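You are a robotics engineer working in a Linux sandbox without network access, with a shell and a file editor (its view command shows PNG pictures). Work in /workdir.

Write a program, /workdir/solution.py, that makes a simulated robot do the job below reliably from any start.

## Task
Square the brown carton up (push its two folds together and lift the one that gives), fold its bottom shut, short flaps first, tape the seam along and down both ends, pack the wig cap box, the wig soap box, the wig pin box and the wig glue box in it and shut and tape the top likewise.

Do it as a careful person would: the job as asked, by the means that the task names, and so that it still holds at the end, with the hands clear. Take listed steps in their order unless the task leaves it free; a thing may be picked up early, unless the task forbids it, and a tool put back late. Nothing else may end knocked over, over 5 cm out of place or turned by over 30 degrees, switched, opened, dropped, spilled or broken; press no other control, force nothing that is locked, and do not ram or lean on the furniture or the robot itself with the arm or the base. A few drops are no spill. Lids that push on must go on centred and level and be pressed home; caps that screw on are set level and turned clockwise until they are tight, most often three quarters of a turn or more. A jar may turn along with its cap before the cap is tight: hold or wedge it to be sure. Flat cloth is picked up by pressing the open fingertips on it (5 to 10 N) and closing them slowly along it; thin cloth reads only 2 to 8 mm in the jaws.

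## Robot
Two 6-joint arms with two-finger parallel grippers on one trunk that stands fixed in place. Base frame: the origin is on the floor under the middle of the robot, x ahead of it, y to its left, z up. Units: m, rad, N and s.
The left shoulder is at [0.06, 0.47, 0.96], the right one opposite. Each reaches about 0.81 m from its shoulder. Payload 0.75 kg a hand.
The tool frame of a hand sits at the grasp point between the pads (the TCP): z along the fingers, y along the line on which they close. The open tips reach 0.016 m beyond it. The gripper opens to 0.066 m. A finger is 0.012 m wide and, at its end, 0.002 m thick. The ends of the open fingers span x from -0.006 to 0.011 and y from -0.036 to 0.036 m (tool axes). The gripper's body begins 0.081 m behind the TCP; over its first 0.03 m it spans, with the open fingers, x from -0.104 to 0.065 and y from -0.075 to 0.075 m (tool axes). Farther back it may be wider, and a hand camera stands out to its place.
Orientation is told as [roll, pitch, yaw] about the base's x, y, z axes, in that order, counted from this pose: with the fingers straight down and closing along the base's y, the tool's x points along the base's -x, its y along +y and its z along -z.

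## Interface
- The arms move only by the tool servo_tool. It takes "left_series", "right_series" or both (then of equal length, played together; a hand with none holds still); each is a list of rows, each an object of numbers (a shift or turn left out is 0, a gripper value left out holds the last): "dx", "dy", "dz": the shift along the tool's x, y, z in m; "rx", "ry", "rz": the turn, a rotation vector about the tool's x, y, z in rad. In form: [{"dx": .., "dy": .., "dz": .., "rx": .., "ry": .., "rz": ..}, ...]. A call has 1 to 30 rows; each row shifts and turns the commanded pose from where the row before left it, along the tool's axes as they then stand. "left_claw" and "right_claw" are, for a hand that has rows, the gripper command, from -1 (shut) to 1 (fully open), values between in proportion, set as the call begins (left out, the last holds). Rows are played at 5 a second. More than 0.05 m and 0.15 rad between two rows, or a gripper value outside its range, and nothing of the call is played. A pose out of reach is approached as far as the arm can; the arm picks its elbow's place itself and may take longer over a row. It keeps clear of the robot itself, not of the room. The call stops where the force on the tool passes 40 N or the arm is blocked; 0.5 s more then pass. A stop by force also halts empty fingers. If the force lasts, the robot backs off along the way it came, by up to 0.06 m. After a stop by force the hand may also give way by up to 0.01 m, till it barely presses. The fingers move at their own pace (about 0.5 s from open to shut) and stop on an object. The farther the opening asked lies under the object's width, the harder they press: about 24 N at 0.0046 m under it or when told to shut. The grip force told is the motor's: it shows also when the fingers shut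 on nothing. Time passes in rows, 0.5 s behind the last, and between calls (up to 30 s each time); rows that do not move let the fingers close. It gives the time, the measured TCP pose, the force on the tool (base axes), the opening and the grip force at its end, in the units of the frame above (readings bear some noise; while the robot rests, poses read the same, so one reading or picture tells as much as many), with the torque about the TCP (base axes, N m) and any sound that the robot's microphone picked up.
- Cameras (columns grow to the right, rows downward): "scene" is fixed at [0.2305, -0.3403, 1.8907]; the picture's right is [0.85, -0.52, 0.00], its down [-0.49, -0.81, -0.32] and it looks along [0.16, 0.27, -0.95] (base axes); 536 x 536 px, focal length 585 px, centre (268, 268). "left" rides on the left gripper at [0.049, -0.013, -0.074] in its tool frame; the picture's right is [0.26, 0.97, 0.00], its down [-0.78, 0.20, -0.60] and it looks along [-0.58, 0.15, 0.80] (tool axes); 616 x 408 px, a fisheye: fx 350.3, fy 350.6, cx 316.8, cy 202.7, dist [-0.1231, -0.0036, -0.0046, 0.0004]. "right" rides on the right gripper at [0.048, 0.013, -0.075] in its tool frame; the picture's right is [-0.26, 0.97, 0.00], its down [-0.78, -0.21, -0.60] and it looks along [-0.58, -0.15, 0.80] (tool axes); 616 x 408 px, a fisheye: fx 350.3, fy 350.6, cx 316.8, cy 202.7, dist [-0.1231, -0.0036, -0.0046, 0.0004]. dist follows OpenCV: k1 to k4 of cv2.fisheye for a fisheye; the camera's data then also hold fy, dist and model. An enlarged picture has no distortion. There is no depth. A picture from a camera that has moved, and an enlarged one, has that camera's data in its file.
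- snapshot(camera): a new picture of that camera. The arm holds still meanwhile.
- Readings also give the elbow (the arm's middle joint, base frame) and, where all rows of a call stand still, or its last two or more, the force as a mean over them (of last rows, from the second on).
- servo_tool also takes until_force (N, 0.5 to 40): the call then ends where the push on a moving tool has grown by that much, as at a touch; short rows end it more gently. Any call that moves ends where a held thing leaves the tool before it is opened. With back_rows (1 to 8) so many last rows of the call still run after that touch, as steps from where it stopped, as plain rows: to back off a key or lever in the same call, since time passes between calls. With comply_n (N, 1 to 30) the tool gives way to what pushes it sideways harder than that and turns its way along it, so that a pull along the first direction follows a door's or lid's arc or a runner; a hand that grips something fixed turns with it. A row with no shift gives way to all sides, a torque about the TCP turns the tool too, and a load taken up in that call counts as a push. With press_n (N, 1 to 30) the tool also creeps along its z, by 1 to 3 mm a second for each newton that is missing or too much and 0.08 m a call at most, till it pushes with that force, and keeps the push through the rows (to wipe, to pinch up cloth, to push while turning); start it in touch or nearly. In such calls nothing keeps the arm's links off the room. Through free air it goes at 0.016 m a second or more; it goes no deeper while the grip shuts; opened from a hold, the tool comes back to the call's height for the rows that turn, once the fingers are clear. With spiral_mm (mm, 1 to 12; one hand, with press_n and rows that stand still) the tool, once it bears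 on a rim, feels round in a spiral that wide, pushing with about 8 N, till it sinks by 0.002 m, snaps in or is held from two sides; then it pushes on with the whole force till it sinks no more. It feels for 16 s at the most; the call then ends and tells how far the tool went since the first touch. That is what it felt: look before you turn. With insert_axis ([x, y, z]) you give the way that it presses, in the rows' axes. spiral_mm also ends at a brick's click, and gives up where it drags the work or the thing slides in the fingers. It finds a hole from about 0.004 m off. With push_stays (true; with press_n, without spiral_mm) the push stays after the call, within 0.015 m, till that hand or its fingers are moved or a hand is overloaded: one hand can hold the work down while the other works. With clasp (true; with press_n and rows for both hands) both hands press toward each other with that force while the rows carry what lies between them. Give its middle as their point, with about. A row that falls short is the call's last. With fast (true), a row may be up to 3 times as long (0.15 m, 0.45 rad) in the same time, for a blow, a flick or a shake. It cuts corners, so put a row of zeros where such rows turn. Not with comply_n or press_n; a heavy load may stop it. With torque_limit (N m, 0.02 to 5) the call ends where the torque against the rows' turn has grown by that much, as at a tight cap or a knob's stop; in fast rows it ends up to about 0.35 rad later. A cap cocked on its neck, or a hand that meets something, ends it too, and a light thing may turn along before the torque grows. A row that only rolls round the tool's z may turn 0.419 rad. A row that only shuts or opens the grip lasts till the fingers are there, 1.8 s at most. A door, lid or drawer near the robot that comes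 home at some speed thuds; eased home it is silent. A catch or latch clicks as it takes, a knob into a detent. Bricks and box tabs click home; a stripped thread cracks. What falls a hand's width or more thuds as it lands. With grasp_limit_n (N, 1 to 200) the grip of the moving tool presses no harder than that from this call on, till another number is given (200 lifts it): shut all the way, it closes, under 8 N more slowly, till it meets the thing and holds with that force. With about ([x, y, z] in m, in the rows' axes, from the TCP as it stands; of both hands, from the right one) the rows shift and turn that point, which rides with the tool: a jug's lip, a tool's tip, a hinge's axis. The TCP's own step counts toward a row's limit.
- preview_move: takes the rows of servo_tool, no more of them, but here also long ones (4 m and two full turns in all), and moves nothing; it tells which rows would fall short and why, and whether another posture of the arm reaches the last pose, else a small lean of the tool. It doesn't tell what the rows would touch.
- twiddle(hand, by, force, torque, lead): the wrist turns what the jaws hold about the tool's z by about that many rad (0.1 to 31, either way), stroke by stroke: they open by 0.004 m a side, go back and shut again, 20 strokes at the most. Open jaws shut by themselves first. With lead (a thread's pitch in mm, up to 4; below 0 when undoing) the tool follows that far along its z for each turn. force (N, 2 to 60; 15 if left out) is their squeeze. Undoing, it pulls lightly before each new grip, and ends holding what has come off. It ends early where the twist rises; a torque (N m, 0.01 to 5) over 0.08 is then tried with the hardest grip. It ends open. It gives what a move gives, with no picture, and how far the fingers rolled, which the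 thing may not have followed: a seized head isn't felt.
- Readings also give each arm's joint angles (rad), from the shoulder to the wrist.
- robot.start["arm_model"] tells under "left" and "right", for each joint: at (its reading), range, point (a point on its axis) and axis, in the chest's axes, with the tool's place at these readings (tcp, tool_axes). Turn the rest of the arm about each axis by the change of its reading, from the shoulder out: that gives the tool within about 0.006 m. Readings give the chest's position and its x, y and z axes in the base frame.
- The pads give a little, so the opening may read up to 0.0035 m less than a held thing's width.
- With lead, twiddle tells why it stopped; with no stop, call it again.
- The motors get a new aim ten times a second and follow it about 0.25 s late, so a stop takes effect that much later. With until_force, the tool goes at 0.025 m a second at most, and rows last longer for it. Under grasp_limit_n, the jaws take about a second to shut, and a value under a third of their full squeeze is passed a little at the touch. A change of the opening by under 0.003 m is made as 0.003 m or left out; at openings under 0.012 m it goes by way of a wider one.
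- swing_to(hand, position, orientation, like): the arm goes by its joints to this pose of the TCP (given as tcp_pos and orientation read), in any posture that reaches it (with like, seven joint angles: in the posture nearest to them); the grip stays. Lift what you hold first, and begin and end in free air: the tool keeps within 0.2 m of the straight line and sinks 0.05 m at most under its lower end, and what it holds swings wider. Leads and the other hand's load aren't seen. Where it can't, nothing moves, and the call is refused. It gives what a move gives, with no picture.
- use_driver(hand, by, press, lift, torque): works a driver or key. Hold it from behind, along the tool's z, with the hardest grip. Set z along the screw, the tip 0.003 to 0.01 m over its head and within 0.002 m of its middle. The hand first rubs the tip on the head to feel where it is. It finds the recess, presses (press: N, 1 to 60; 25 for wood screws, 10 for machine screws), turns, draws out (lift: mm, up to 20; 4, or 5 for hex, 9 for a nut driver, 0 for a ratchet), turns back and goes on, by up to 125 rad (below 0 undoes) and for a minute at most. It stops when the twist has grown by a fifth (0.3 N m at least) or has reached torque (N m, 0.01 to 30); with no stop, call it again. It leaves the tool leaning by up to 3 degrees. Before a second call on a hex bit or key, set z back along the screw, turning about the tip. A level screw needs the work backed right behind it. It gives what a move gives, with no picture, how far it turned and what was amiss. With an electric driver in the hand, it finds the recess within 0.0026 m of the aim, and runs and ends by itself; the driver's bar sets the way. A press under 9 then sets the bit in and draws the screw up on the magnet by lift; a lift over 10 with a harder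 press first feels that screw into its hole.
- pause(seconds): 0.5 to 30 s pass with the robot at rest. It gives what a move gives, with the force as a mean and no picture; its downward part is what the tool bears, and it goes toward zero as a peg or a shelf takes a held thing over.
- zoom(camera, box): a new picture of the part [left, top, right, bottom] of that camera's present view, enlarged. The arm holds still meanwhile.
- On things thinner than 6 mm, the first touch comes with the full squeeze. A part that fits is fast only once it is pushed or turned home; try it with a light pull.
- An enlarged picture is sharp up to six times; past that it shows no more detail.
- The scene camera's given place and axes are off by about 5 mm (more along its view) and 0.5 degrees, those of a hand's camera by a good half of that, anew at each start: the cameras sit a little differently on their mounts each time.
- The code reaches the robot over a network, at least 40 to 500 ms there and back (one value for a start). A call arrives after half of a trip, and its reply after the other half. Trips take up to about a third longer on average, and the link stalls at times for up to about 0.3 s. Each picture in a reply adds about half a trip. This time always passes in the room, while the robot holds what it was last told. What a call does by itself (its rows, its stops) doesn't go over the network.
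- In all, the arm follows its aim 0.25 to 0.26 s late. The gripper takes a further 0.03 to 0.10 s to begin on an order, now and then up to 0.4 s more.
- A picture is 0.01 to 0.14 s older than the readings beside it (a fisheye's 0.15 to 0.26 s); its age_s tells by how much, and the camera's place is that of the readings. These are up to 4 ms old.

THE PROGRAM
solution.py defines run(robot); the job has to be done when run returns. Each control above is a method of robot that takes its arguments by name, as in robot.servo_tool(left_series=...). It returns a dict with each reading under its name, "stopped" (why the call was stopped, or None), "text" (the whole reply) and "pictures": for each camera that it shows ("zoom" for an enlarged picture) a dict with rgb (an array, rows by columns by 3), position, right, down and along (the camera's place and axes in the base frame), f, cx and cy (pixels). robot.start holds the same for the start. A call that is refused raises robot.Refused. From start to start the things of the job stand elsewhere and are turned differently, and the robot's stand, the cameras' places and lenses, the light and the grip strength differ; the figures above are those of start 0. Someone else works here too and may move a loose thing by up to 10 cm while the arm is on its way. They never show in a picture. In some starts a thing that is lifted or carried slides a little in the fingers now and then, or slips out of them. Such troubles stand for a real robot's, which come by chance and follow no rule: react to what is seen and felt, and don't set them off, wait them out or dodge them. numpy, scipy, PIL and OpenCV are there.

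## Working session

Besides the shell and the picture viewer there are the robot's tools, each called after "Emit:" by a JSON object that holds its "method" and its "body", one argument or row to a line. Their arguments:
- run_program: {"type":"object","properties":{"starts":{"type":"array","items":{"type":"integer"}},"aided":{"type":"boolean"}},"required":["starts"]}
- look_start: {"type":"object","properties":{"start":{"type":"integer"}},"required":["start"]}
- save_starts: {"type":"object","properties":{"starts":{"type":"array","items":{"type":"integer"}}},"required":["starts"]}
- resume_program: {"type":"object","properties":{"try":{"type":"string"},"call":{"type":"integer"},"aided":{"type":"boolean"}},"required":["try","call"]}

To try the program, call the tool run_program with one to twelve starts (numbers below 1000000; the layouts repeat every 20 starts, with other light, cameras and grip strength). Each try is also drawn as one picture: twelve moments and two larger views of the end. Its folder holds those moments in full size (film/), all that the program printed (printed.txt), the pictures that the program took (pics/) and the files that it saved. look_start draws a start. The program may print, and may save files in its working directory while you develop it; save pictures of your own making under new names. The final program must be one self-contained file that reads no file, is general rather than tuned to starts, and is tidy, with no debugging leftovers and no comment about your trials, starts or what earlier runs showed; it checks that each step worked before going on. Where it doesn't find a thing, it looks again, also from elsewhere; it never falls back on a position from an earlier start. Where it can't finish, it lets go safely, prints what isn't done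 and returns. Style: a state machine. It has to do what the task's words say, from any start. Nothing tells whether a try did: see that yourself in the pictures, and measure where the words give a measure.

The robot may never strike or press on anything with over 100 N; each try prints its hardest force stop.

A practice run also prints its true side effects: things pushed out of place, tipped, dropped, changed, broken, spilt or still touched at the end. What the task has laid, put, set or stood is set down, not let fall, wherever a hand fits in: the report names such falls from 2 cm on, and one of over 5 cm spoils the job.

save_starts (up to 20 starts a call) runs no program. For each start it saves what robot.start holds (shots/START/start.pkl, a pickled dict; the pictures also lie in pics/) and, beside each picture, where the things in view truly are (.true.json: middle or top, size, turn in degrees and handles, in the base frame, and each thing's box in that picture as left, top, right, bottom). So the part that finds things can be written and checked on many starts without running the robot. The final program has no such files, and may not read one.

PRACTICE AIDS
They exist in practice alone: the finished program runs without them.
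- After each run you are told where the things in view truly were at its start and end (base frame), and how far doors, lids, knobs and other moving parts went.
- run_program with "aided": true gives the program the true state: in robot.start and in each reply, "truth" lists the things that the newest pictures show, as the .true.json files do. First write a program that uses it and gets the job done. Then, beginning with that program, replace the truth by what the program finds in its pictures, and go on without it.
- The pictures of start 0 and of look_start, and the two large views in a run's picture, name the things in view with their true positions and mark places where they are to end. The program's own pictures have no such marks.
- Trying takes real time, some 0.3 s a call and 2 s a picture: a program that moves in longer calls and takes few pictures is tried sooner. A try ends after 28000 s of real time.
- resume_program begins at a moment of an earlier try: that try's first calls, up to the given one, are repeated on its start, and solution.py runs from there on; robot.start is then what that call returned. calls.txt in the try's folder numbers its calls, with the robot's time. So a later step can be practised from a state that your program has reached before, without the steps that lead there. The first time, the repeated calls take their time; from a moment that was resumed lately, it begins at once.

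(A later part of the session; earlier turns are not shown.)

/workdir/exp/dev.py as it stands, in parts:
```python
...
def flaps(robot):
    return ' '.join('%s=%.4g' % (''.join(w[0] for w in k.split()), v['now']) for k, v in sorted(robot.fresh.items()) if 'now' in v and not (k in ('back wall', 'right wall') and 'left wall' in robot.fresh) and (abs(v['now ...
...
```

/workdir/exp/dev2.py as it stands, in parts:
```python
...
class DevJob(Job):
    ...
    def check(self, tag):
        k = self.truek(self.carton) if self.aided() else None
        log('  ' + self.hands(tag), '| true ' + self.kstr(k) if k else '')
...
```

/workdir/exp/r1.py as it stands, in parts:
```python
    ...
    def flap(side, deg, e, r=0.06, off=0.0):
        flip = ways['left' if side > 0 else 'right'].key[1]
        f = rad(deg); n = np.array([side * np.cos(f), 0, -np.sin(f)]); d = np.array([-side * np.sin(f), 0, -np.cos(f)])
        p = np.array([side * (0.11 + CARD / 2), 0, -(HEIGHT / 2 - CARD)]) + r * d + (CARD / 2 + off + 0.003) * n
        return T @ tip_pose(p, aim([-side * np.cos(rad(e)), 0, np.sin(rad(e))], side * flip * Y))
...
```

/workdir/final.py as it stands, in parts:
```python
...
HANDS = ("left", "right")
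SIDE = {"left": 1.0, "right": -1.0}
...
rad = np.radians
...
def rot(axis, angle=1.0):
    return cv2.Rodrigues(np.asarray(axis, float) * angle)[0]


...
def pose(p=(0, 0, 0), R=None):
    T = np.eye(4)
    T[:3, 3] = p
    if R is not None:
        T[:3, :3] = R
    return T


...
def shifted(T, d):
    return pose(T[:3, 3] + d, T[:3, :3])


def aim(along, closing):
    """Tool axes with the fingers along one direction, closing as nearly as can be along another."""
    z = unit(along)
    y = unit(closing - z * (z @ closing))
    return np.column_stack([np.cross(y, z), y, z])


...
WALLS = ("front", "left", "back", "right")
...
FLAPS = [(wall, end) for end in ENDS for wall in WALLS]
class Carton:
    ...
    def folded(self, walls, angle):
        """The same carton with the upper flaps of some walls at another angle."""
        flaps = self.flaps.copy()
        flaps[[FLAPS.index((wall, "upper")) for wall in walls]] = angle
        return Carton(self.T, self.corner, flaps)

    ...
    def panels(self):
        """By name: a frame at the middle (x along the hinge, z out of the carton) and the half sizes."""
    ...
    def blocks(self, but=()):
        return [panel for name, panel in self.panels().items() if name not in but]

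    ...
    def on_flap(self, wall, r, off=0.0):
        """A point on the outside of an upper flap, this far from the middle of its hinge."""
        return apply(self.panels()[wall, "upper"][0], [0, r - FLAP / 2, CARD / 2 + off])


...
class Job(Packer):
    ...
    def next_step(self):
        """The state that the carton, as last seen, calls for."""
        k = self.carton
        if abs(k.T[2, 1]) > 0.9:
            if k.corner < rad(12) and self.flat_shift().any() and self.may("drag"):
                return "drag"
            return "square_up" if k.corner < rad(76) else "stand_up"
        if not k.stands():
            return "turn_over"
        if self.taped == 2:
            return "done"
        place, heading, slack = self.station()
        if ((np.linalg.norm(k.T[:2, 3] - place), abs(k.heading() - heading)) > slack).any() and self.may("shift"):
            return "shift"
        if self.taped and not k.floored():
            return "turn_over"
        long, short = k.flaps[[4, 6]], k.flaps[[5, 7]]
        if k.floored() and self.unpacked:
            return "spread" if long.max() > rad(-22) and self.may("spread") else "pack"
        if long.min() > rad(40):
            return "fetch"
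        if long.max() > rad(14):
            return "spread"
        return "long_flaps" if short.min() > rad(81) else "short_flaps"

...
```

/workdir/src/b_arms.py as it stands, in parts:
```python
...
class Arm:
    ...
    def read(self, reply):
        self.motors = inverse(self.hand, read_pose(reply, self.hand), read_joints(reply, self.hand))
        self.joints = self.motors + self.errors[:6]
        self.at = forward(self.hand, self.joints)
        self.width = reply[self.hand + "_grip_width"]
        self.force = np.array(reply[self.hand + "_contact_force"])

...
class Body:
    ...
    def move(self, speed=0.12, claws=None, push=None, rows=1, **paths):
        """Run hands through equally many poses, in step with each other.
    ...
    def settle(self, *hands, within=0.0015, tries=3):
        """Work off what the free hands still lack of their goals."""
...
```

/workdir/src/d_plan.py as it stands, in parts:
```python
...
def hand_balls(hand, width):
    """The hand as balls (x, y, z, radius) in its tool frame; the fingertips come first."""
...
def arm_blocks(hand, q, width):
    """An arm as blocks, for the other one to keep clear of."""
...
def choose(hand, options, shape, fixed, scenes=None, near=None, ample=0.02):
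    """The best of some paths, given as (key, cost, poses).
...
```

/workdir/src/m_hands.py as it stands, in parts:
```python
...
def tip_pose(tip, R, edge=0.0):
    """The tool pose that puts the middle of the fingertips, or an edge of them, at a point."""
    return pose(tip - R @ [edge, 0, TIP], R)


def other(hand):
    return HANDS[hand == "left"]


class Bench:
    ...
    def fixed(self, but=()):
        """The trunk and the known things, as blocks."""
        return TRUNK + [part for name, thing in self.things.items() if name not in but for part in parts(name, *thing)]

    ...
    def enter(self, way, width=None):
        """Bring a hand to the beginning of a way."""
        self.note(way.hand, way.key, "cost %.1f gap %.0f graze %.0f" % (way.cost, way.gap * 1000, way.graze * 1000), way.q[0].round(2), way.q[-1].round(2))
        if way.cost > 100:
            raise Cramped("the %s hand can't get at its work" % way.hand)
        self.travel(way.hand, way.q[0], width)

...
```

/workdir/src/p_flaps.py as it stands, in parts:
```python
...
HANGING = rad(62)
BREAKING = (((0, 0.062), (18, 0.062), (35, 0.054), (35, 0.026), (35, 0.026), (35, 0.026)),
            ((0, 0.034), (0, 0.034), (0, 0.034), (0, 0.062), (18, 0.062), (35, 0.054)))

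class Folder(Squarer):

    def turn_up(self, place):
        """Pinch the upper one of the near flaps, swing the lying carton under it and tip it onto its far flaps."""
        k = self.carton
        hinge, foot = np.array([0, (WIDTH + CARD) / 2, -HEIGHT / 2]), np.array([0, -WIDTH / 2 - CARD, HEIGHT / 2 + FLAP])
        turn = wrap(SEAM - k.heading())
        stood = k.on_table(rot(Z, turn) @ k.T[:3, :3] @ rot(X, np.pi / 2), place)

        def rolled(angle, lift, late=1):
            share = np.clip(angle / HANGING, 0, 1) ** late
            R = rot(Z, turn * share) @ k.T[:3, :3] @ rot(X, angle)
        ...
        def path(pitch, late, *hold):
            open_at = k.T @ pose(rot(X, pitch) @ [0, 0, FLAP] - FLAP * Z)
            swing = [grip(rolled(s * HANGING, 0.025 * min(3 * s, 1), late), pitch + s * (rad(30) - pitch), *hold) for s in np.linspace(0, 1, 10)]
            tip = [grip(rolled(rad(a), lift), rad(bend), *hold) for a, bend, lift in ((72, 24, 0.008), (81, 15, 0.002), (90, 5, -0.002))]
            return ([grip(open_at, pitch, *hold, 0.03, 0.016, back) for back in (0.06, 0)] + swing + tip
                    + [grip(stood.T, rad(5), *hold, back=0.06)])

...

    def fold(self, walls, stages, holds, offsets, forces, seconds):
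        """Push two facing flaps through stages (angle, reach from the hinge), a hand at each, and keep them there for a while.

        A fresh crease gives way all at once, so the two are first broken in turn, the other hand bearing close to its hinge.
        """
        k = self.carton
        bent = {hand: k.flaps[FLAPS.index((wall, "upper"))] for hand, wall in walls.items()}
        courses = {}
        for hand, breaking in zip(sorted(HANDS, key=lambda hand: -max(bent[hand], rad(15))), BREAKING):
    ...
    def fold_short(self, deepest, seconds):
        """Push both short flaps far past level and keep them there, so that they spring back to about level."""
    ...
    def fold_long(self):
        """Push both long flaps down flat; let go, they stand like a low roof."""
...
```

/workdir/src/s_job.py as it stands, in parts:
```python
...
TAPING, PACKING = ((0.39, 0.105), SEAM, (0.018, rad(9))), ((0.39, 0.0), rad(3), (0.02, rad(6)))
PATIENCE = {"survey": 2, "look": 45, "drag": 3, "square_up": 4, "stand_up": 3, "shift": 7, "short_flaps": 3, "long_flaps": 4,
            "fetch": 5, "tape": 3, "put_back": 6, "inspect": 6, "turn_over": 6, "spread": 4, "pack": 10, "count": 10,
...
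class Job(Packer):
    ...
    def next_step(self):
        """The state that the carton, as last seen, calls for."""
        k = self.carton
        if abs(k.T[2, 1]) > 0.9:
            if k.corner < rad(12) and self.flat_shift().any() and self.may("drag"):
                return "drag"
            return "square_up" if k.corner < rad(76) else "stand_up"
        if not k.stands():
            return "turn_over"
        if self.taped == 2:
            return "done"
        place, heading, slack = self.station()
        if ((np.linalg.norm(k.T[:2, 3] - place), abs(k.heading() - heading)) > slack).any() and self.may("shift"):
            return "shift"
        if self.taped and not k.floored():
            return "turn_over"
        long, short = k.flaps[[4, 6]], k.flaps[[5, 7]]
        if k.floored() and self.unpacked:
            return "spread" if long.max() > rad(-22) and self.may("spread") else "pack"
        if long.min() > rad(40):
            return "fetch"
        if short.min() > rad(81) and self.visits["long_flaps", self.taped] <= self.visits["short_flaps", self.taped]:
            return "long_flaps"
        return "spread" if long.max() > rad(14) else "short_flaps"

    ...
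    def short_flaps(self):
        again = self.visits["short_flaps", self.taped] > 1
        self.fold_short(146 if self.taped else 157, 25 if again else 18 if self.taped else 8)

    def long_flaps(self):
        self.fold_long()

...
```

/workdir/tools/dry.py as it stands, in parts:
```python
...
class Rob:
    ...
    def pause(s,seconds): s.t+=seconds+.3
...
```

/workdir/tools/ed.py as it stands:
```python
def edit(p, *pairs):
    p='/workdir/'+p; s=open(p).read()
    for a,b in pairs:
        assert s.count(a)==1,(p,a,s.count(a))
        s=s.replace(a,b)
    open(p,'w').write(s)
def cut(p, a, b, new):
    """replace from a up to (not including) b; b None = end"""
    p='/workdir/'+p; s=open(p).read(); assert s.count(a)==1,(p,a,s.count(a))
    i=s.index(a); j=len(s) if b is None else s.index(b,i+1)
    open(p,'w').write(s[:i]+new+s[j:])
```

```bash
cd /workdir
cat src/d_plan.py; cat tools/dry.py; cat tools/dryall.sh
```

```text
# ---------------------------------------------------------------- keeping clear

def hand_balls(hand, width):
    """The hand as balls (x, y, z, radius) in its tool frame; the fingertips come first."""
    balls = []
    for back in (3, 11, 20, 30, 42, 55, 68, 80):
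        radius, half = min(2.5 + 0.1 * back, 9), min(5.3 + 0.27 * back, 27)
        across = 500 * width + min(1 + 0.44 * back, 27) - radius
        balls += [(x * (half - radius), s * across, back, radius) for s in (-1, 1) for x in (-1, 1)]
    balls += [(x, y, 102, 13) for x in (-8, 8) for y in np.linspace(-63, 63, 8)]
    balls += [(52, -13 * SIDE[hand], 95, 16), (34, -13 * SIDE[hand], 108, 12), (-42, 0, 140, 15)]
    balls += [(x, y, back, 16) for x in (-70, -90) for y in (-10, 10) for back in (133, 146)]
    balls += [(0, 0, back, 32) for back in (132, 160, 188, 216)]
    return np.array(balls) * [0.001, 0.001, -0.001, 0.001] + [0, 0, TIP, 0]


FINGERTIPS = 16


def arm_balls(hand, q, T, shape):
    """Centres and radii of hand and forearm for a row of postures."""
    lean = q[:, 1] + q[:, 2]
    fore = np.stack([np.cos(q[:, 0]) * np.sin(lean), np.sin(q[:, 0]) * np.sin(lean), np.cos(lean)], -1)
    wrist = T[:, :3, 3] - HAND * T[:, :3, 2]
    links = wrist[:, None] - fore[:, None] * np.linspace(0.04, FOREARM, 6)[:, None]
    centres = np.einsum("nij,bj->nbi", T[:, :3, :3], shape[:, :3]) + T[:, None, :3, 3]
    return np.concatenate([centres, links], 1), np.r_[shape[:, 3], np.full(6, 0.035)]


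def distances(points, blocks):
    """How far each point lies from the nearest of some blocks, given as (frame, half sizes)."""
    if not blocks:
        return np.full(points.shape[:-1], np.inf)
    frames, halves = np.array([b[0] for b in blocks]), np.array([b[1] for b in blocks])
    axes = frames[:, :3, :3].transpose(1, 0, 2).reshape(3, -1)
    origins = np.einsum("mi,mij->mj", frames[:, :3, 3], frames[:, :3, :3])
    beyond = np.abs((points @ axes).reshape(*points.shape[:-1], -1, 3) - origins) - halves
    return (np.linalg.norm(np.maximum(beyond, 0), axis=-1) + np.minimum(beyond.max(-1), 0)).min(-1)


def block(low, high):
    low, high = np.array(low, float), np.array(high, float)
    return pose((low + high) / 2), (high - low) / 2


TRUNK = [block((-0.4, -0.7, 0.3), (0.16, 0.7, 0.89))]
TABLE_TOP = block((-1, -2, 0), (2, 2, TABLE))


def postures(hand, T):
    """Joint angles for a row of poses: with the wrist bent one way, and bent the other."""
    w = T[:, :3, 3] - HAND * T[:, :3, 2] - shoulder(hand)
    upper, bend = np.hypot(UPPER, ELBOW_SET), np.arctan2(ELBOW_SET, UPPER)
    cosine = ((w * w).sum(1) - upper ** 2 - FOREARM ** 2) / (2 * upper * FOREARM)
    elbow = np.arccos(np.clip(cosine, -1, 1))
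    lean = np.arctan2(np.hypot(w[:, 0], w[:, 1]), w[:, 2])
    lean -= np.arctan2(FOREARM * np.sin(elbow), upper + FOREARM * np.cos(elbow))
    arm = [np.arctan2(w[:, 1], w[:, 0]), lean - bend, elbow + bend - np.maximum(cosine - 1, 0)]
    fore = Rotation.from_euler("ZY", np.column_stack([arm[0], lean + elbow])).as_matrix()
    M = fore.transpose(0, 2, 1) @ T[:, :3, :3]
    return [np.column_stack(arm + [np.arctan2(s * M[:, 1, 2], s * M[:, 0, 2]), s * np.arccos(np.clip(M[:, 2, 2], -1, 1)),
                                   np.arctan2(s * M[:, 2, 1], -s * M[:, 2, 0])]) for s in (1, -1)]


def strain(q):
    """A cost for a row of postures; from 100 on they can't be gone through."""
    ends = np.minimum(q - Q_LOW, Q_HIGH - q).min()
    elbow, wrist = q[:, 2].min() - STRETCHED, np.abs(q[:, 4]).min()
    jump = np.abs(np.diff(q, axis=0)).max() if len(q) > 1 else 0
    lack = max(0.08 - ends, 0.04 - elbow, 0.15 - wrist, jump - 1.2)
    return (100 + 100 * lack if lack > 0 else 0) + sum(
        weight * max(0, 1 - value / ample) ** 2 for weight, value, ample in ((4, ends, 0.5), (6, elbow, 0.6), (5, wrist, 0.6)))


def dense(path, step=0.02, turn=0.15):
    """A path with poses filled in, and for each of them the number of the nearest given pose."""
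    poses, numbers = [path[0]], [0]
    for i, (A, B) in enumerate(zip(path, path[1:])):
        far, angle = gap(A, B)
        count = int(max(far / step, angle / turn)) + 1
        poses += [blend(A, B, (k + 1) / count) for k in range(count)]
        numbers += [i + round((k + 1) / count) for k in range(count)]
    return np.array(poses), np.array(numbers)


def arm_blocks(hand, q, width):
    """An arm as blocks, for the other one to keep clear of."""
    T = forward(hand, q)
    parts = [((0, 0, 17), (11, 500 * width + 10, 18)), ((0, 0, 62), (26, 500 * width + 26, 27)), ((0, 0, 102), (21, 76, 13)),
             ((45, -13 * SIDE[hand], 100), (22, 16, 20)), ((-68, 0, 139), (38, 26, 22)), ((0, 0, 180), (32, 32, 68))]
    blocks = [(T @ pose(np.array(at) * [0.001, 0.001, -0.001] + TIP * Z), np.array(half) / 1000) for at, half in parts]
    fore = rot(Z, q[0]) @ rot(Y, q[1] + q[2])
    return blocks + [(pose(T[:3, 3] - HAND * T[:3, 2] - fore[:, 2] * FOREARM / 2, fore), np.array([0.035, 0.035, 0.18]))]


def gaps(hand, q, T, shape, blocks, skip=0):
    """The least gap between the arm and the blocks in each of some postures."""
    centres, radii = arm_balls(hand, q, T, shape)
    return (distances(centres[:, skip:], blocks) - radii[skip:]).min(1)


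def tight(room_left, ample):
    return 8 * max(0, 1 - room_left / ample) ** 2


class Way:
    """A path for one hand, with the joint angles that go with it and its cost."""

    def __init__(self, hand, key, path, q, cost):
        self.hand, self.key, self.path, self.q, self.cost = hand, key, path, q, cost
        self.gap = self.graze = np.inf


def choose(hand, options, shape, fixed, scenes=None, near=None, ample=0.02):
    """The best of some paths, given as (key, cost, poses).

    scenes gives, for a key, two lists of blocks for each pose: those to keep clear of, and those that the fingertips work on.
    """
    ways = []
    for key, cost, path in options:
        for q in postures(hand, np.array(path)):
            away = 0 if near is None else 0.2 * np.abs(q[0] - near)[3:].sum()
            ways.append(Way(hand, key, path, q, cost + strain(q) + away))
    ways.sort(key=lambda way: way.cost)
    best = None
    for way in ways:
        if best is not None and way.cost >= best.cost:
            break
        T, bare = np.array(way.path), way.cost
        way.gap = min(gaps(hand, way.q, T, shape, fixed).min(), gaps(hand, way.q, T, shape, [TABLE_TOP], 2 * FINGERTIPS).min())
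        way.cost = bare + tight(way.gap, ample)
        for i, (avoided, touched) in list(enumerate(scenes(way.key) if scenes else []))[::-1]:
            if best is not None and way.cost >= best.cost:
                break
            way.gap = min(way.gap, gaps(hand, way.q[i:i + 1], T[i:i + 1], shape, avoided)[0])
            way.graze = min(way.graze, gaps(hand, way.q[i:i + 1], T[i:i + 1], shape, touched, FINGERTIPS)[0])
            way.cost = bare + tight(way.gap, ample) + tight(way.graze + 0.004, 0.012) / 2
        if best is None or way.cost < best.cost:
            best = way
    return best


def detours(hand, start, goal, shape, blocks):
    """Ways from one posture to another: straight away, a swing by the joints, and straight in; the best first."""
    def straight(q, rise, inward, back=0.0):
        T = forward(hand, q)
        if rise + inward + back == 0:
            return 0, q
        poses = dense([T, shifted(T, rise * Z + inward * unit((shoulder(hand) - T[:3, 3]) * [1, 1, 0]) - back * T[:3, 2])])[0]
        Q = follow(hand, q, poses[1:])
        clear = gaps(hand, Q, poses, shape, blocks)
        stuck = min(room(p) for p in Q[1:]) < 0.02 or np.abs(np.diff(Q, axis=0)).max() > 0.4
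        return 0.6 + 4 * (rise + inward + back) + 100 * stuck + 3 * tight(clear[1:].min() + 0.002 - min(clear[0], 0), min(max(clear[0], 0.004), 0.02)), Q[-1]

    def swung(*through):
        cost = 0
        for a, b in zip(through, through[1:]):
            Q = np.linspace(a, b, int(np.abs(b - a).max() / 0.08) + 2)
            T = np.array([forward(hand, q) for q in Q])
            chord = np.linspace(T[0, :3, 3], T[-1, :3, 3], len(T))
            strays = np.linalg.norm(T[:, :3, 3] - chord, axis=1).max() > 0.18 or T[:, 2, 3].min() < chord[:, 2].min() - 0.04
            cost += 0.5 + 50 * strays + 3 * tight(gaps(hand, Q, T, shape, blocks).min(), 0.045)
        return cost

    steps = ((0, 0), (0.04, 0), (0.08, 0.03), (0.14, 0.08), (0.2, 0.12), (0.03, 0.08), (0.08, 0.16), (0.3, 0.15), (0, 0, 0.08), (0, 0.07, 0.07))
    outs, ins = ([straight(q, *step) for step in steps] for q in (start, goal))
    found = []
    for cost, a, b in sorted(((c + d, a, b) for c, a in outs for d, b in ins), key=lambda way: way[0]):
        if found and cost + 0.5 > min(way[0] for way in found) + 0.5:
            break
        found.append((cost + swung(a, b), [a, b]))
        if found[-1][0] > cost + 2:
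            middle = np.r_[0.6 * (a[0] + b[0]) / 2, -0.5, 1.7, (a[3:] + b[3:]) / 2]
            found.append((cost + swung(a, middle, b), [a, middle, b]))
    return sorted(found, key=lambda way: way[0])


# offline dry run of the motion plan: dry.py LAYOUT... ; V=1 for all notes
import sys,glob,pickle,time,os
exec(''.join(open(f).read() for f in sorted(glob.glob('/workdir/src/[a-r]_*.py'))))
np.set_printoptions(precision=3,suppress=True,linewidth=200)
LAY=pickle.load(open('/workdir/tools/layouts.pkl','rb')); V=int(os.environ.get('V',0))
MOUNT={h:pose([0.049,-0.013*SIDE[h],-0.074],Rotation.from_matrix(np.column_stack([[0.26*SIDE[h],0.97,0],[-0.78,0.205*SIDE[h],-0.6],[-0.58,0.15*SIDE[h],0.8]])).as_matrix()) for h in HANDS}
class Rob:
    class Refused(Exception): pass
    t=0
    def pause(s,seconds): s.t+=seconds+.3
class DryBody(Body):
    def swing(self,hand,T,like=None):
        a=self[hand]; q=inverse(hand,T,a.joints if like is None else like)
        self.robot.t+=1+np.abs(q-a.joints).max()/0.9
        self.J.seen(hand,np.linspace(a.joints,q,12),'swing')
        a.at,a.joints=T,q; a.restart(T)
    def move(self,speed=0.12,claws=None,push=None,rows=1,**paths):
        self.tr={h:[] for h in HANDS}
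        Body.move(self,speed,claws,push,rows,**paths)
    def play(self,commands,claws,**o):
        n=len(next(iter(commands.values()))); self.robot.t+=0.2*n+0.8*(1+(n-1)//30)
        for h in commands:
            a=self[h]; a.at,a.joints=a.goal,a.q
            if h in claws: a.width=max(claws[h],self.J.between.get(h,0))
            if TR[h]: self.J.seen(h,np.array(TR[h]),'move'); TR[h].clear()
    def settle(self,*a,**k): self.robot.t+=1.2
    def touch(self,hand,way,most,first=0,**k):
        self.robot.t+=4; return shifted(self[hand].goal,way*0.012)
TR={h:[] for h in HANDS}
_cf=Arm.command_for
def cf(self,T):
    r=_cf(self,T); TR[self.hand].append(self.q); return r
Arm.command_for=cf
def leaflet(a,b):
    a,b=np.r_[a,TABLE],np.r_[b,TABLE]; u=unit(a-b); n=np.cross(u,Z); up=n*0.5+Z*0.866
    return pose((a+b)/2+0.1485*up,np.column_stack([u,up,np.cross(u,up)])),np.array([.21,.1485,.004])
class Dry(Packer):
    def __init__(s,n):
        s.between={}; L=LAY[n]; r=Rob(); r.start=L['start']; s.robot=r; s.body=DryBody(r); s.body.J=s; s.L=L
        s.things={k:(pose(c,rot(Z,rad(y))),np.array(z)/2) for k,(c,y,z) in L['things'].items()}
        s.things['leaflet']=leaflet(*L['leaf']); s.loads={h:np.zeros((0,4)) for h in HANDS}
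        s.carton=Carton(pose(L['c']+[0,-.075,.0035],LYING),rad(1.5)); s.lines=[]; s.low={}; s.maybe=[]; s.fumbled=set()
        s.mounts={h:MOUNT[h] for h in HANDS}
        for h in HANDS: s.body.swing(h,s.body[h].at)
        for h in HANDS: TR[h].clear()
    def seen(s,h,Q,how):
        T=np.array([forward(h,q) for q in Q]); sh=s.shape(h)
        for name,b in list(s.things.items())+[('trunk',TRUNK[0])]:
            if name in TRAYS: continue
            g=gaps(h,Q,T,sh,parts(name,*b)).min(); s.low[h[0]+':'+name]=min(s.low.get(h[0]+':'+name,1),g)
        g=gaps(h,Q[-1:],T[-1:],sh,s.arm(other(h))).min(); s.low['arms']=min(s.low.get('arms',1),g)
        s.low[h[0]+':elbow']=min(s.low.get(h[0]+':elbow',1),(Q[:,2].min()-STRETCHED)/10)
    def note(s,*w):
        if V: print('     ',*w)
        if w[0]=='travel': s.lines.append(('t'+w[1][0],w[2]))
        elif w[0] in HANDS: s.lines.append((w[0][0].upper(),float(w[2].split()[1]))); s.keys=getattr(s,'keys',[])+[(w[1],w[2].split()[3])]
    def check(s,*a): pass
    gcheck=bcheck=check
    def stays(s,*a): return True
    def grip_handle(s,*a): s.body['left'].width=0.0217
    def views(s,*h): return []
    def step(s,name,*a):
        s.lines=[]; s.low={}; t0=time.process_time(); r0=s.robot.t; err=''
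        try: getattr(s,name)(*a)
        except Trouble as e: err='FAIL '+str(e)
        bad=['%s %.0f'%x for x in s.lines if x[1]>(12 if x[0][0]!='t' else 9)]+['%s %.0f'%(k,v*1000) for k,v in s.low.items() if v<0.004 and not (name=='fetch_gun' and 'trunk' in k) and not (name=='pick_box' and 'wig' in k)]
        if V or bad or err: print('  %-13s %3.0fs cpu %.1f'%(name+(a[0][3:7] if name.endswith('_box') else ''),s.robot.t-r0,time.process_time()-t0),'; '.join(bad),err)
        if err: raise Trouble(err)
exec(open('/workdir/tools/seq.py').read())
if __name__=='__main__':
    for n in map(int,sys.argv[1:] or range(20)):
        j=Dry(n); print('layout',n,j.L['c'][:2]); t0=time.process_time()
        try: sequence(j)
        except Trouble: pass
        print('  total %.0f s, cpu %.0f'%(j.robot.t,time.process_time()-t0))
cd /workdir; (python3 tools/dry.py 0 1 2 3 4 5 6 7 8 9 > /tmp/d1.txt 2>&1 & python3 tools/dry.py 10 11 12 13 14 15 16 17 18 19 > /tmp/d2.txt 2>&1; wait); cat /tmp/d1.txt /tmp/d2.txt | grep -v total | sed 's/ cpu [0-9.]*//; s/  */ /g' | cut -c1-150
```

```bash
cd /workdir; cat src/r_pack.py
```

```text
# ---------------------------------------------------------------- turning the carton over and packing it

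CLASP, CLASP_SPAN = 8.0, 0.052
SLOTS = dict(zip(BOXES, ((0.0, 0.0), (0.067, 0.0), (-0.065, 0.0), (0.0, 0.034))))
FLOOR = CARD - HEIGHT / 2
SPREAD, GENTLE = rad(-35), 10


def box_hold(size, lean, roll):
    """The tool in the frame of a box (x across it, y along it), leaning toward the box's -y and rolled toward its -x."""
    R = rot(Y, -roll) @ rot(X, lean) @ aim(-Z, -X)
    return tip_pose(np.array([0, 0.008, size[2] / 2 - 0.014]), R)


def box_rim(size):
    return np.array([(i, j, h) for i in (-1, 1) for j in (-1, 0, 1) for h in (-1, 1)]) * size / 2


class Packer(Taper):

    def shift_carton(self, place, heading):
        """Take the standing carton by two opposite corners, each between the open fingers of a hand, and slide it to a place."""
        k = self.carton
        lag = rad(5) + np.clip(0.15 * (heading - k.heading()), -rad(3), rad(3))
        goal = pose([place[0], place[1], k.T[2, 3]], rot(Z, heading + lag))
        self.maybe += [k.at(blend(k.T, goal, 0.5)), k.at(goal)]
        stops = [(k, 0.03)] + [(k.at(blend(k.T, goal, share)), 0) for share in np.linspace(0, 1, 5)] + [(k.at(goal), 0.03)]
        height = np.clip(TABLE + 0.075 - k.T[2, 3], -0.02, 0.025)
        scene = [([], state.blocks()) for state, _ in stops]

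        def contact(hand, state, out, slant, bearing, spin):
            side = np.clip(bearing - state.heading(), rad(25), rad(68))
            inward = -SIDE[hand] * np.array([np.cos(side), np.sin(side), 0])
            between = SIDE[hand] * np.array([HALF - 0.028 * np.sin(side), WIDTH / 2 + CARD - 0.028 * np.cos(side), 0]) + height * Z
            fingers = inward * np.cos(slant) - Z * np.sin(slant)
            R = aim(fingers, np.cross(Z, fingers)) @ rot(Z, spin)
            return state.T @ tip_pose(between - out * inward, R, 0.005 * np.sign(inward @ R[:, 0]))

        ways = {}
        for hand in HANDS:
            keys = [(slant, bearing, spin) for slant in (30, 40, 50) for bearing in (60, 80) for spin in (0, 180)]
            options = [(key, ((key[0] - 40) / 20) ** 2, [contact(hand, *stop, *rad(key)) for stop in stops]) for key in keys]
            ways[hand] = choose(hand, options, hand_balls(hand, 0.06), self.fixed(), lambda key: scene, self.body[hand].joints)
        for way in ways.values():
            self.enter(way, 0.06)
        squeeze = [unit((b[:3, 3] - a[:3, 3]) * [1, 1, 0]) * 3.0 for a, b in zip(ways["left"].path, ways["right"].path)]
        self.body.move(0.05, push={hand: SIDE[hand] * squeeze[1] for hand in HANDS}, **{hand: way.path[1] for hand, way in ways.items()})
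        self.check("clasped")
        self.body.move(0.08, push={hand: SIDE[hand] * np.array(squeeze[2:-1]) for hand in HANDS}, **{hand: way.path[2:-1] for hand, way in ways.items()})
        self.check("slid")
        self.body.move(0.08, push={hand: 0 * Z for hand in HANDS}, **{hand: way.path[-1] for hand, way in ways.items()})
        self.carton = k.at(goal @ pose(R=rot(Z, -lag)))

    def tip_over(self, place):
        """Clasp the long walls and give the taped carton a quarter turn, on its way from upside down to upright.

        The left fingertips bear head-on, so that they grip and drive; the right one bears aslant, so that it slides.
        """
        k = self.carton
        across, middle = k.T[:3, 1], np.array([0, 0, -0.016])
        turns, lifts = rad([0, 0, 0, 15, 30, 45, 60, 75, 90, 90, 90]), [0, 0, 0.012, 0.018, 0.02, 0.02, 0.02, 0.02, 0.016, 0, 0]

        def stages(sense):
            return [(k.on_table(k.T[:3, :3] @ rot(Y, sense * turn), k.T[:2, 3] + (place - k.T[:2, 3]) * turn / turns[-1], lift), sense * turn, out)
                    for turn, lift, out in zip(turns, lifts, [0.025] + [0] * 9 + [0.025])]

        def contact(state, hand, R, out):
            edge = 0.005 * np.sign(-SIDE[hand] * across @ R[:, 0])
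            return tip_pose(apply(state.T, middle + SIDE[hand] * (WIDTH / 2 + CARD + out) * Y), R, edge)

        def driver(turn, slant, begin):
            fingers = -across * np.cos(slant) - Z * np.sin(slant)
            return rot(across, turn - begin) @ aim(fingers, np.cross(Z, fingers))

        def prop(turn, slant, aside, spin):
            fingers = rot(Z, aside) @ across * np.cos(slant) - Z * np.sin(slant)
            return aim(fingers, np.cross(Z, fingers)) @ rot(Z, spin)

        def plan(hand, axes, width, keys, stops):
            scene = [([], state.blocks()) for state, _, _ in stops]
            options = [(key, cost, [contact(state, hand, axes(turn, *rad(key)), out) for state, turn, out in stops]) for key, cost in keys]
            return choose(hand, options, hand_balls(hand, width), self.fixed(), lambda key: scene, self.body[hand].joints)

        stops = {sense: stages(sense) for sense in (1, -1) if sense * k.T[2, 0] < 0.5}
        drivers = {sense: plan("left", driver, CLASP_SPAN, [((8, sense * begin), 0) for begin in (60, 75, 90)], stops[sense]) for sense in stops}
        sense = min(drivers, key=lambda sense: drivers[sense].cost)
        props = [((slant, aside, spin), ((slant - 40) / 25) ** 2 + (aside / 20) ** 2) for slant in (35, 45, 55) for aside in (0, -12, -24) for spin in (0, 180)]
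        ways = {"left": drivers[sense], "right": plan("right", prop, 0.0, props, stops[sense])}
        self.enter(ways["left"], CLASP_SPAN)
        self.enter(ways["right"], 0.0)
        turned = stops[sense][-1][0]
        self.maybe.append(turned if k.stands() else turned.flipped().facing(SEAM))

        def run(speed, stretch, push=None):
            self.body.move(speed, push=push, **{hand: way.path[stretch] for hand, way in ways.items()})
            self.check(str(stretch))

        run(0.04, 1, {hand: -SIDE[hand] * CLASP * across for hand in HANDS})
        run(0.1, slice(2, -2))
        run(0.04, -2)
        run(0.08, -1, {hand: 0 * Z for hand in HANDS})
        self.carton = self.maybe[-1]

    def spread_flaps(self):
        """Bend both long flaps outward, to make room for the hand."""
        k = self.carton
        ways = {}
        for hand, angle in (("right", k.flaps[4]), ("left", k.flaps[6])):
            inside = np.minimum((WIDTH / 2 - FLAP * np.sin(angle) - 0.014, FLAP * np.cos(max(angle, 0)) - 0.014), (0.045, 0.05))
            stations = np.array([(inside[0] - 0.005, 0.115), inside, (0.085, 0.048), (0.115, 0.035), (0.13, 0.012), (0.132, 0.11)])
            tips = [np.array([0, SIDE[hand] * y, HEIGHT / 2 + z]) for y, z in stations]
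            options = [((out, along, spin), ((out - 20) / 20) ** 2 + (along / 40) ** 2,
                        [k.T @ tip_pose(tip, rot(X, -SIDE[hand] * rad(out)) @ rot(Y, rad(along)) @ DOWN @ rot(Z, rad(spin))) for tip in tips])
                       for out in (15, 25) for along in (-30, -15, 0) for spin in (90, 270)]
            mate = [arm_blocks("right", q, 0) for q in ways["right"].q] if ways else [[]] * len(stations)
            scene = [(k.blocks(but=[("front", "upper"), ("back", "upper")]) + blocks, []) for blocks in mate]
            ways[hand] = choose(hand, options, hand_balls(hand, 0), self.fixed(), lambda key: scene, self.body[hand].joints)
        for way in ways.values():
            self.enter(way, 0.0)
        self.body.move(0.1, **{hand: way.path[1] for hand, way in ways.items()})
        self.check("inside")
        self.body.move(0.07, **{hand: way.path[2:5] for hand, way in ways.items()})
        self.check("spread")
        self.body.move(0.12, **{hand: way.path[5] for hand, way in ways.items()})
        self.carton = k.folded(("front", "back"), SPREAD)

    def pick_box(self, name):
        """Take a box by its long sides and lift it."""
        size, arm = 2 * self.things[name][1][[1, 0, 2]], self.body["right"]
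        width = min(size[0] + 0.022, JAW)
        options = [((lean, roll), ((lean - 18) / 15) ** 2 + (roll / 12) ** 2,
                    [shifted(self.things[name][0] @ pose(R=rot(Z, turn)) @ box_hold(size, rad(lean), rad(roll)), rise * Z) for rise in (0.06, 0)])
                   for turn in rad([90, -90]) for lean in (18, 26, 34) for roll in (-22, -15, -8, 0, 8, 15, 22)]
        self.pick = choose("right", options, hand_balls("right", width), TRUNK + self.carton.blocks(), None, arm.joints)
        self.enter(self.pick, width)
        self.body.move(0.08, right=shifted(self.pick.path[1], 0.026 * Z))
        self.body.settle("right", tries=1)
        if not self.stays(name, "right"):
            raise Trouble("the %s has been moved" % name)
        self.fumbled.add(name)
        self.body.move(0.05, right=self.pick.path[1])
        if arm.miss()[2] > 0.006:
            raise Trouble("the fingers have come down on the %s" % name)
        self.bcheck(name, "down")
        self.body.grip(rows=5, limit=GENTLE, right=0.0)
        if abs(arm.width + 0.001 - size[0]) > 0.006:
            self.body.grip(rows=2, right=width)
            raise Trouble("the fingers aren't on the long sides of the %s" % name)
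        del self.things[name]
        self.size, corners = size, box_rim(size)
        self.loads["right"] = np.c_[apply(inv(box_hold(size, rad(self.pick.key[0]), 0)), corners - 0.006 * np.sign(corners)), np.full(len(corners), 0.006)]
        self.body.move(0.12, right=self.pick.path[0])
        self.bcheck(name, "lifted")

    def release_box(self):
        self.body.grip(rows=2, right=self.body["right"].width + 0.012)
        self.loads["right"] = NO_LOAD

    def return_box(self):
        """Set the held box down where it was taken."""
        self.enter(self.pick)
        self.body.move(0.06, right=shifted(self.pick.path[1], 0.002 * Z))
        self.release_box()
        self.body.move(0.12, right=self.pick.path[0])

    def stow_box(self, name):
        """Lower the held box into the middle of the carton, move it over to its place and let go."""
        size, (slot, level), k, pick = self.size, SLOTS[name], self.carton, self.pick
        hold, corners = box_hold(size, rad(pick.key[0]), 0), box_rim(size)
        aside = min(WIDTH / 2 - size[1] / 2 - 0.011, 0.018)
        roll = np.sign(slot) * rad(22)

        def held(x, y, z, lean, roll=0.0):
            R = box_hold(size, rad(lean), roll)[:3, :3] @ hold[:3, :3].T
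            return k.T @ pose([x, y, FLOOR + z - (corners @ R[2]).min()], R) @ hold

        def lowering(lean, more):
            inside = [held(0, aside, 0.07, lean + more / 4), held(slot * 0.9, aside, 0.045, lean, roll)] if slot else [held(0, aside, level + 0.035, lean + more / 6)]
            return [held(0, 0, 0.185, lean + more), held(0, aside / 2, 0.12, lean + more * 0.7)] + inside + [held(slot, aside, level + 0.007, lean, roll)]

        options = [((lean, more), ((lean - pick.key[0]) / 12) ** 2 + (more / 15) ** 2, lowering(lean, more)) for lean in (10, 14, 18, 22, 26) for more in (0, 8, 16)]
        scene = [(k.blocks(), [])] * len(options[0][2])
        way = choose("right", options, hand_balls("right", size[0]), self.fixed(), lambda key: scene, self.body["right"].joints, 0.012)
        self.enter(way)
        self.bcheck(name, "over")
        self.body.move(0.1, right=way.path[1:-1])
        self.bcheck(name, "in")
        if np.linalg.norm(self.body["right"].miss()) > 0.012:
            raise Trouble("the %s has caught on the carton" % name)
        self.body.move(0.06, right=way.path[-1])
        self.bcheck(name, "low")
        self.release_box()
        self.fumbled.discard(name)
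        self.bcheck(name, "let go")
        self.body.move(0.15, right=way.path[-2::-1])
        self.bcheck(name, "out")

    def lies_inside(self, name):
        """Whether a look from above shows a box in the carton."""
        k = self.carton
        self.watch("right", k.T[:3, 3], [(0, -0.04, 0.3), (-0.03, -0.07, 0.3), (0, -0.1, 0.28)])
        if not self.found(name, [Colours(view) for view in self.views("right")], TRAY_FLOOR + SLOTS[name][1]):
            return False
        inside = distances(self.things[name][0][:3, 3], [(k.T, np.array([LENGTH, WIDTH, 2 * HEIGHT]) / 2)]) < 0
        if inside:
            del self.things[name]
        return inside
```

```bash
cd /workdir; mkdir -p keep/src_095; cp src/*.py keep/src_095/; cat tools/seq.py; python3 - <<'EOF'
exec(open('/workdir/tools/ed.py').read())
s=open('src/p_flaps.py').read()
a=s.index('BREAKING = '); b=s.index('\n\n\nclass Folder')
s=s[:a]+'''LONG, SHORT = {"left": "back", "right": "front"}, {"left": "left", "right": "right"}
# a long flap's angle, the fingertip's reach from the hinge, and the push that this takes inward and downward
ARC = np.array([(0, 0.055, 5, 0), (17, 0.057, 7, 2), (35, 0.059, 4, 3), (53, 0.052, 2, 4), (72, 0.043, 0.5, 5.5), (89, 0.047, 0, 7)])
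PROP_REACH, NOTCH = 0.028, 0.051'''+s[b:]
a=s.index('    def fold(self')
s=s[:a]+'''    def reach_flaps(self, walls, courses, holds):
        """Plan ways on which a fingertip of each hand runs over one of two facing flaps.

        A course lists the flap's angle, the tip's reach from the hinge and how far it keeps off the flap.
        """
        k = self.carton
        states = [k.folded([walls[hand] for hand in HANDS], rad(angles)) for angles in zip(*(courses[hand][:, 0] for hand in HANDS))]

        def plan(hand, offset, mate):
            wall = walls[hand]
            hinge = k.panels()[wall][0][:3, 0] * SIDE[hand]
            tips = [state.on_flap(wall, r, off) + offset * hinge for state, (_, r, off) in zip(states, courses[hand])]
            options = [(key, cost, [pose(tip, k.T[:3, :3]) @ hold for tip, hold in zip(tips, poses)]) for key, cost, poses in holds(hand)]
            mine, under = [(wall, "upper"), wall], [(w, "upper") for w in WALLS if walls is LONG]
            others = [arm_blocks("right", q, mate.key[0]) for q in mate.q] if mate else [[]] * len(states)
            scene = [(state.blocks(but=mine + under) + blocks, [state.panels()[name] for name in mine]) for state, blocks in zip(states, others)]
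            return choose(hand, options, hand_balls(hand, max(key[0] for key, _, _ in options)), self.fixed(), lambda key: scene, self.body[hand].joints)

        plans = []
        for offset in (-0.04, -0.02, 0, 0.02, 0.04):
            right = plan("right", offset, None)
            plans.append((right, plan("left", offset, right), (offset / 0.04) ** 2))
        ways = min(plans, key=lambda plan: plan[0].cost + plan[1].cost + plan[2])[:2]
        for way in ways:
            self.enter(way, way.key[0])
        return {way.hand: way.path for way in ways}

    def fold(self, walls):
        """Fold two facing flaps level in turn; pushed together, only the weaker would give, and the carton slide away.

        The hand that waits props the carton: at first low on its flap, afterwards with its open fingers astride its wall's edge.
        """
        k = self.carton
        bent = {hand: np.degrees(k.flaps[FLAPS.index((wall, "upper"))]) for hand, wall in walls.items()}
        outward = {hand: k.panels()[wall][0][:3, 2] for hand, wall in walls.items()}
        first, second = sorted(HANDS, key=lambda hand: -max(bent[hand], 15))
        stages = {first: np.r_[ARC, [ARC[-1]] * len(ARC)][:, :2], second: np.r_[[(0, PROP_REACH)] * len(ARC), ARC[:, :2]]}
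        courses = {}
        for hand, course in stages.items():
            wide = 0.028 + 0.06 * np.sin(rad(max(0, -bent[hand])))
            courses[hand] = np.array([(0, 0.105, wide + 0.01), (*course[0], wide)] + [(*stage, 0.002) for stage in course])

        def holds(hand):
            out = k.T[:3, :3].T @ outward[hand]
            for slant in rad([20, 28, 36]):
                opening = NOTCH / np.cos(slant)
                for tilt in rad([-40, -27, -14, 0, 14, 27, 40]):
                    for flip in (1, -1):
                        R = aim(-Z * np.cos(slant) - out * np.sin(slant), flip * out) @ rot(Y, tilt)
                        hold = tip_pose(flip * opening / 2 * R[:, 1], R, -0.006 * np.sign(tilt))
                        yield (opening, slant, tilt, flip), ((slant - rad(32)) / rad(15)) ** 2 + tilt ** 2, [hold] * len(courses[hand])

        paths = self.reach_flaps(walls, courses, holds)
        self.body.move(0.1, **{hand: path[1:3] for hand, path in paths.items()})
        self.check("at")
        bearing = 0 * Z
        for start, hand in ((2, first), (2 + len(ARC), second)):
            needed = ARC[:, 2:] * np.clip((ARC[:, :1] - bent[hand]) / 17, 0, 1) * (1 if walls is LONG else 0.7)
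            push = {hand: [-inward * outward[hand] - down * Z for inward, down in needed],
                    other(hand): [inward * outward[hand] + bearing for inward, _ in needed]}
            bearing = push[hand][-1]
            self.body.move(0.06, push=push, **{h: path[start:start + len(ARC)] for h, path in paths.items()})
            self.check("folded " + hand)
        self.robot.pause(seconds=3 if walls is LONG else 0.5)
        self.body.move(0.12, push={hand: 0 * Z for hand in HANDS},
                       **{hand: [shifted(path[-1], rise * Z + out * outward[hand]) for rise, out in ((0.04, 0.012), (0.085, 0.045))] for hand, path in paths.items()})
        self.carton = k.folded(walls.values(), rad(52))

    def tuck(self, deepest, seconds):
        """Push both short flaps far past level and keep them there, so that they spring back to about level."""
        angles = np.array([45, 45, 62, 80, 100, 120, 136, deepest])
        course = np.c_[angles, np.interp(angles, [90, 130], [0.055, 0.044]), [0.04] + [0.002] * 7]

        def holds(hand):
            return [((0.0, first, tilt, flip), ((28 - first) / 12) ** 2,
                     [tip_pose(0 * Z, rot(X, rad(tilt)) @ aim(-Z * np.cos(a) - SIDE[hand] * X * np.sin(a), flip * X))
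                      for a in np.interp(angles, [45, 90, 130, 160], rad([first, 0.72 * first, 0.3 * first, -2]))])
                    for first in (28, 16) for tilt in (-36, -28, -20, -10, 0, 10, 20, 28, 36) for flip in (1, -1)]

        k = self.carton
        paths = self.reach_flaps(SHORT, {hand: course for hand in HANDS}, holds)
        push = {hand: [-3 * min(a / 90, 1) * k.folded([wall], rad(a)).panels()[wall, "upper"][0][:3, 2] for a in angles[1:]] for hand, wall in SHORT.items()}
        self.body.move(0.07, push=push, **{hand: path[1:] for hand, path in paths.items()})
        self.body.settle(*HANDS, within=0.004, tries=1)
        self.robot.pause(seconds=seconds)
        self.check("held")
        self.body.move(0.12, push={hand: 0 * Z for hand in HANDS}, **{hand: path[-2::-1] for hand, path in paths.items()})
        self.carton = k.folded(SHORT.values(), rad(92))
'''
open('src/p_flaps.py','w').write(s)
edit('src/s_job.py',
('"short_flaps": 3, "long_flaps": 4,','"short_flaps": 4, "tuck_in": 3, "long_flaps": 4,'),
('self.visits["long_flaps", self.taped] <= self.visits["short_flaps", self.taped]:','self.visits["long_flaps", self.taped] <= self.visits["tuck_in", self.taped]:'),
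('''        return "spread" if long.max() > rad(14) else "short_flaps"''','''        if long.max() > rad(14):
            return "spread"
        return "tuck_in" if short.min() > rad(35) else "short_flaps"'''),
('''        again = self.visits["short_flaps", self.taped] > 1
        self.fold_short(146''','''        self.fold(SHORT)

    def tuck_in(self):
        again = self.visits["tuck_in", self.taped] > 1
        self.tuck(146'''),
('self.fold_long()','self.fold(LONG)'))
EOF
grep -n "fold" tools/seq.py
```

```text
fit_hold=lambda c,t:(np.r_[CHOKED,PIVOT,0],1)
class _V: pass
Dry.views=lambda s,*h:[_V()]; Colours=lambda v:v
Dry.hcheck=Dry.check
def sequence(j):
    j.gun_home=j.things[GUN][0]; tape=j.free_place([0.39,0.105],SEAM); pk=j.free_place([0.39,0.0],rad(3))
    def look(p=PARKED): j.step("park","left",p); j.step("park","right",p)
    def step(*a): j.step(*a); look()
    d=j.flat_shift(); print('  tape',tape,'pack',pk,'drag',d[:2]); look()
    if d.any(): step('drag_flat')
    step("square",0)
    j.between={h:0.003 for h in HANDS}; step('turn_up',tape); j.between={}
    def shut(deep):
        step('fold_short',deep,8); step('fold_long')
        j.gun_home=j.things[GUN][0]; j.step('watch','left',j.gun_home[:3,3],OVERHEAD['left']*1.2)
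        j.step('fetch_gun'); j.step('measure_gun'); j.step('lay_tape'); j.step('measure_gun'); j.step('return_gun')
        j.step('watch','left',j.gun_home[:3,3],OVERHEAD['left']*1.2); look(FACING_ENDS)
    shut(157)
    step('tip_over',tape+[0.01,0]); step('tip_over',tape+[0.01,0])
    step('shift_carton',pk,rad(3)); step('spread_flaps')
    for name in BOXES:
        j.step('watch','right',j.things[name][0][:3,3],OVERHEAD['right']); j.between={'right':BOXES[name][1]}
        j.step('pick_box',name); j.step('stow_box',name); j.between={}
        j.step('watch','right',j.carton.T[:3,3],[(0, -0.04, 0.3), (-0.03, -0.07, 0.3), (0, -0.1, 0.28)])
    look(); step('shift_carton',tape,SEAM)
    shut(146)
14:        step('fold_short',deep,8); step('fold_long')
```

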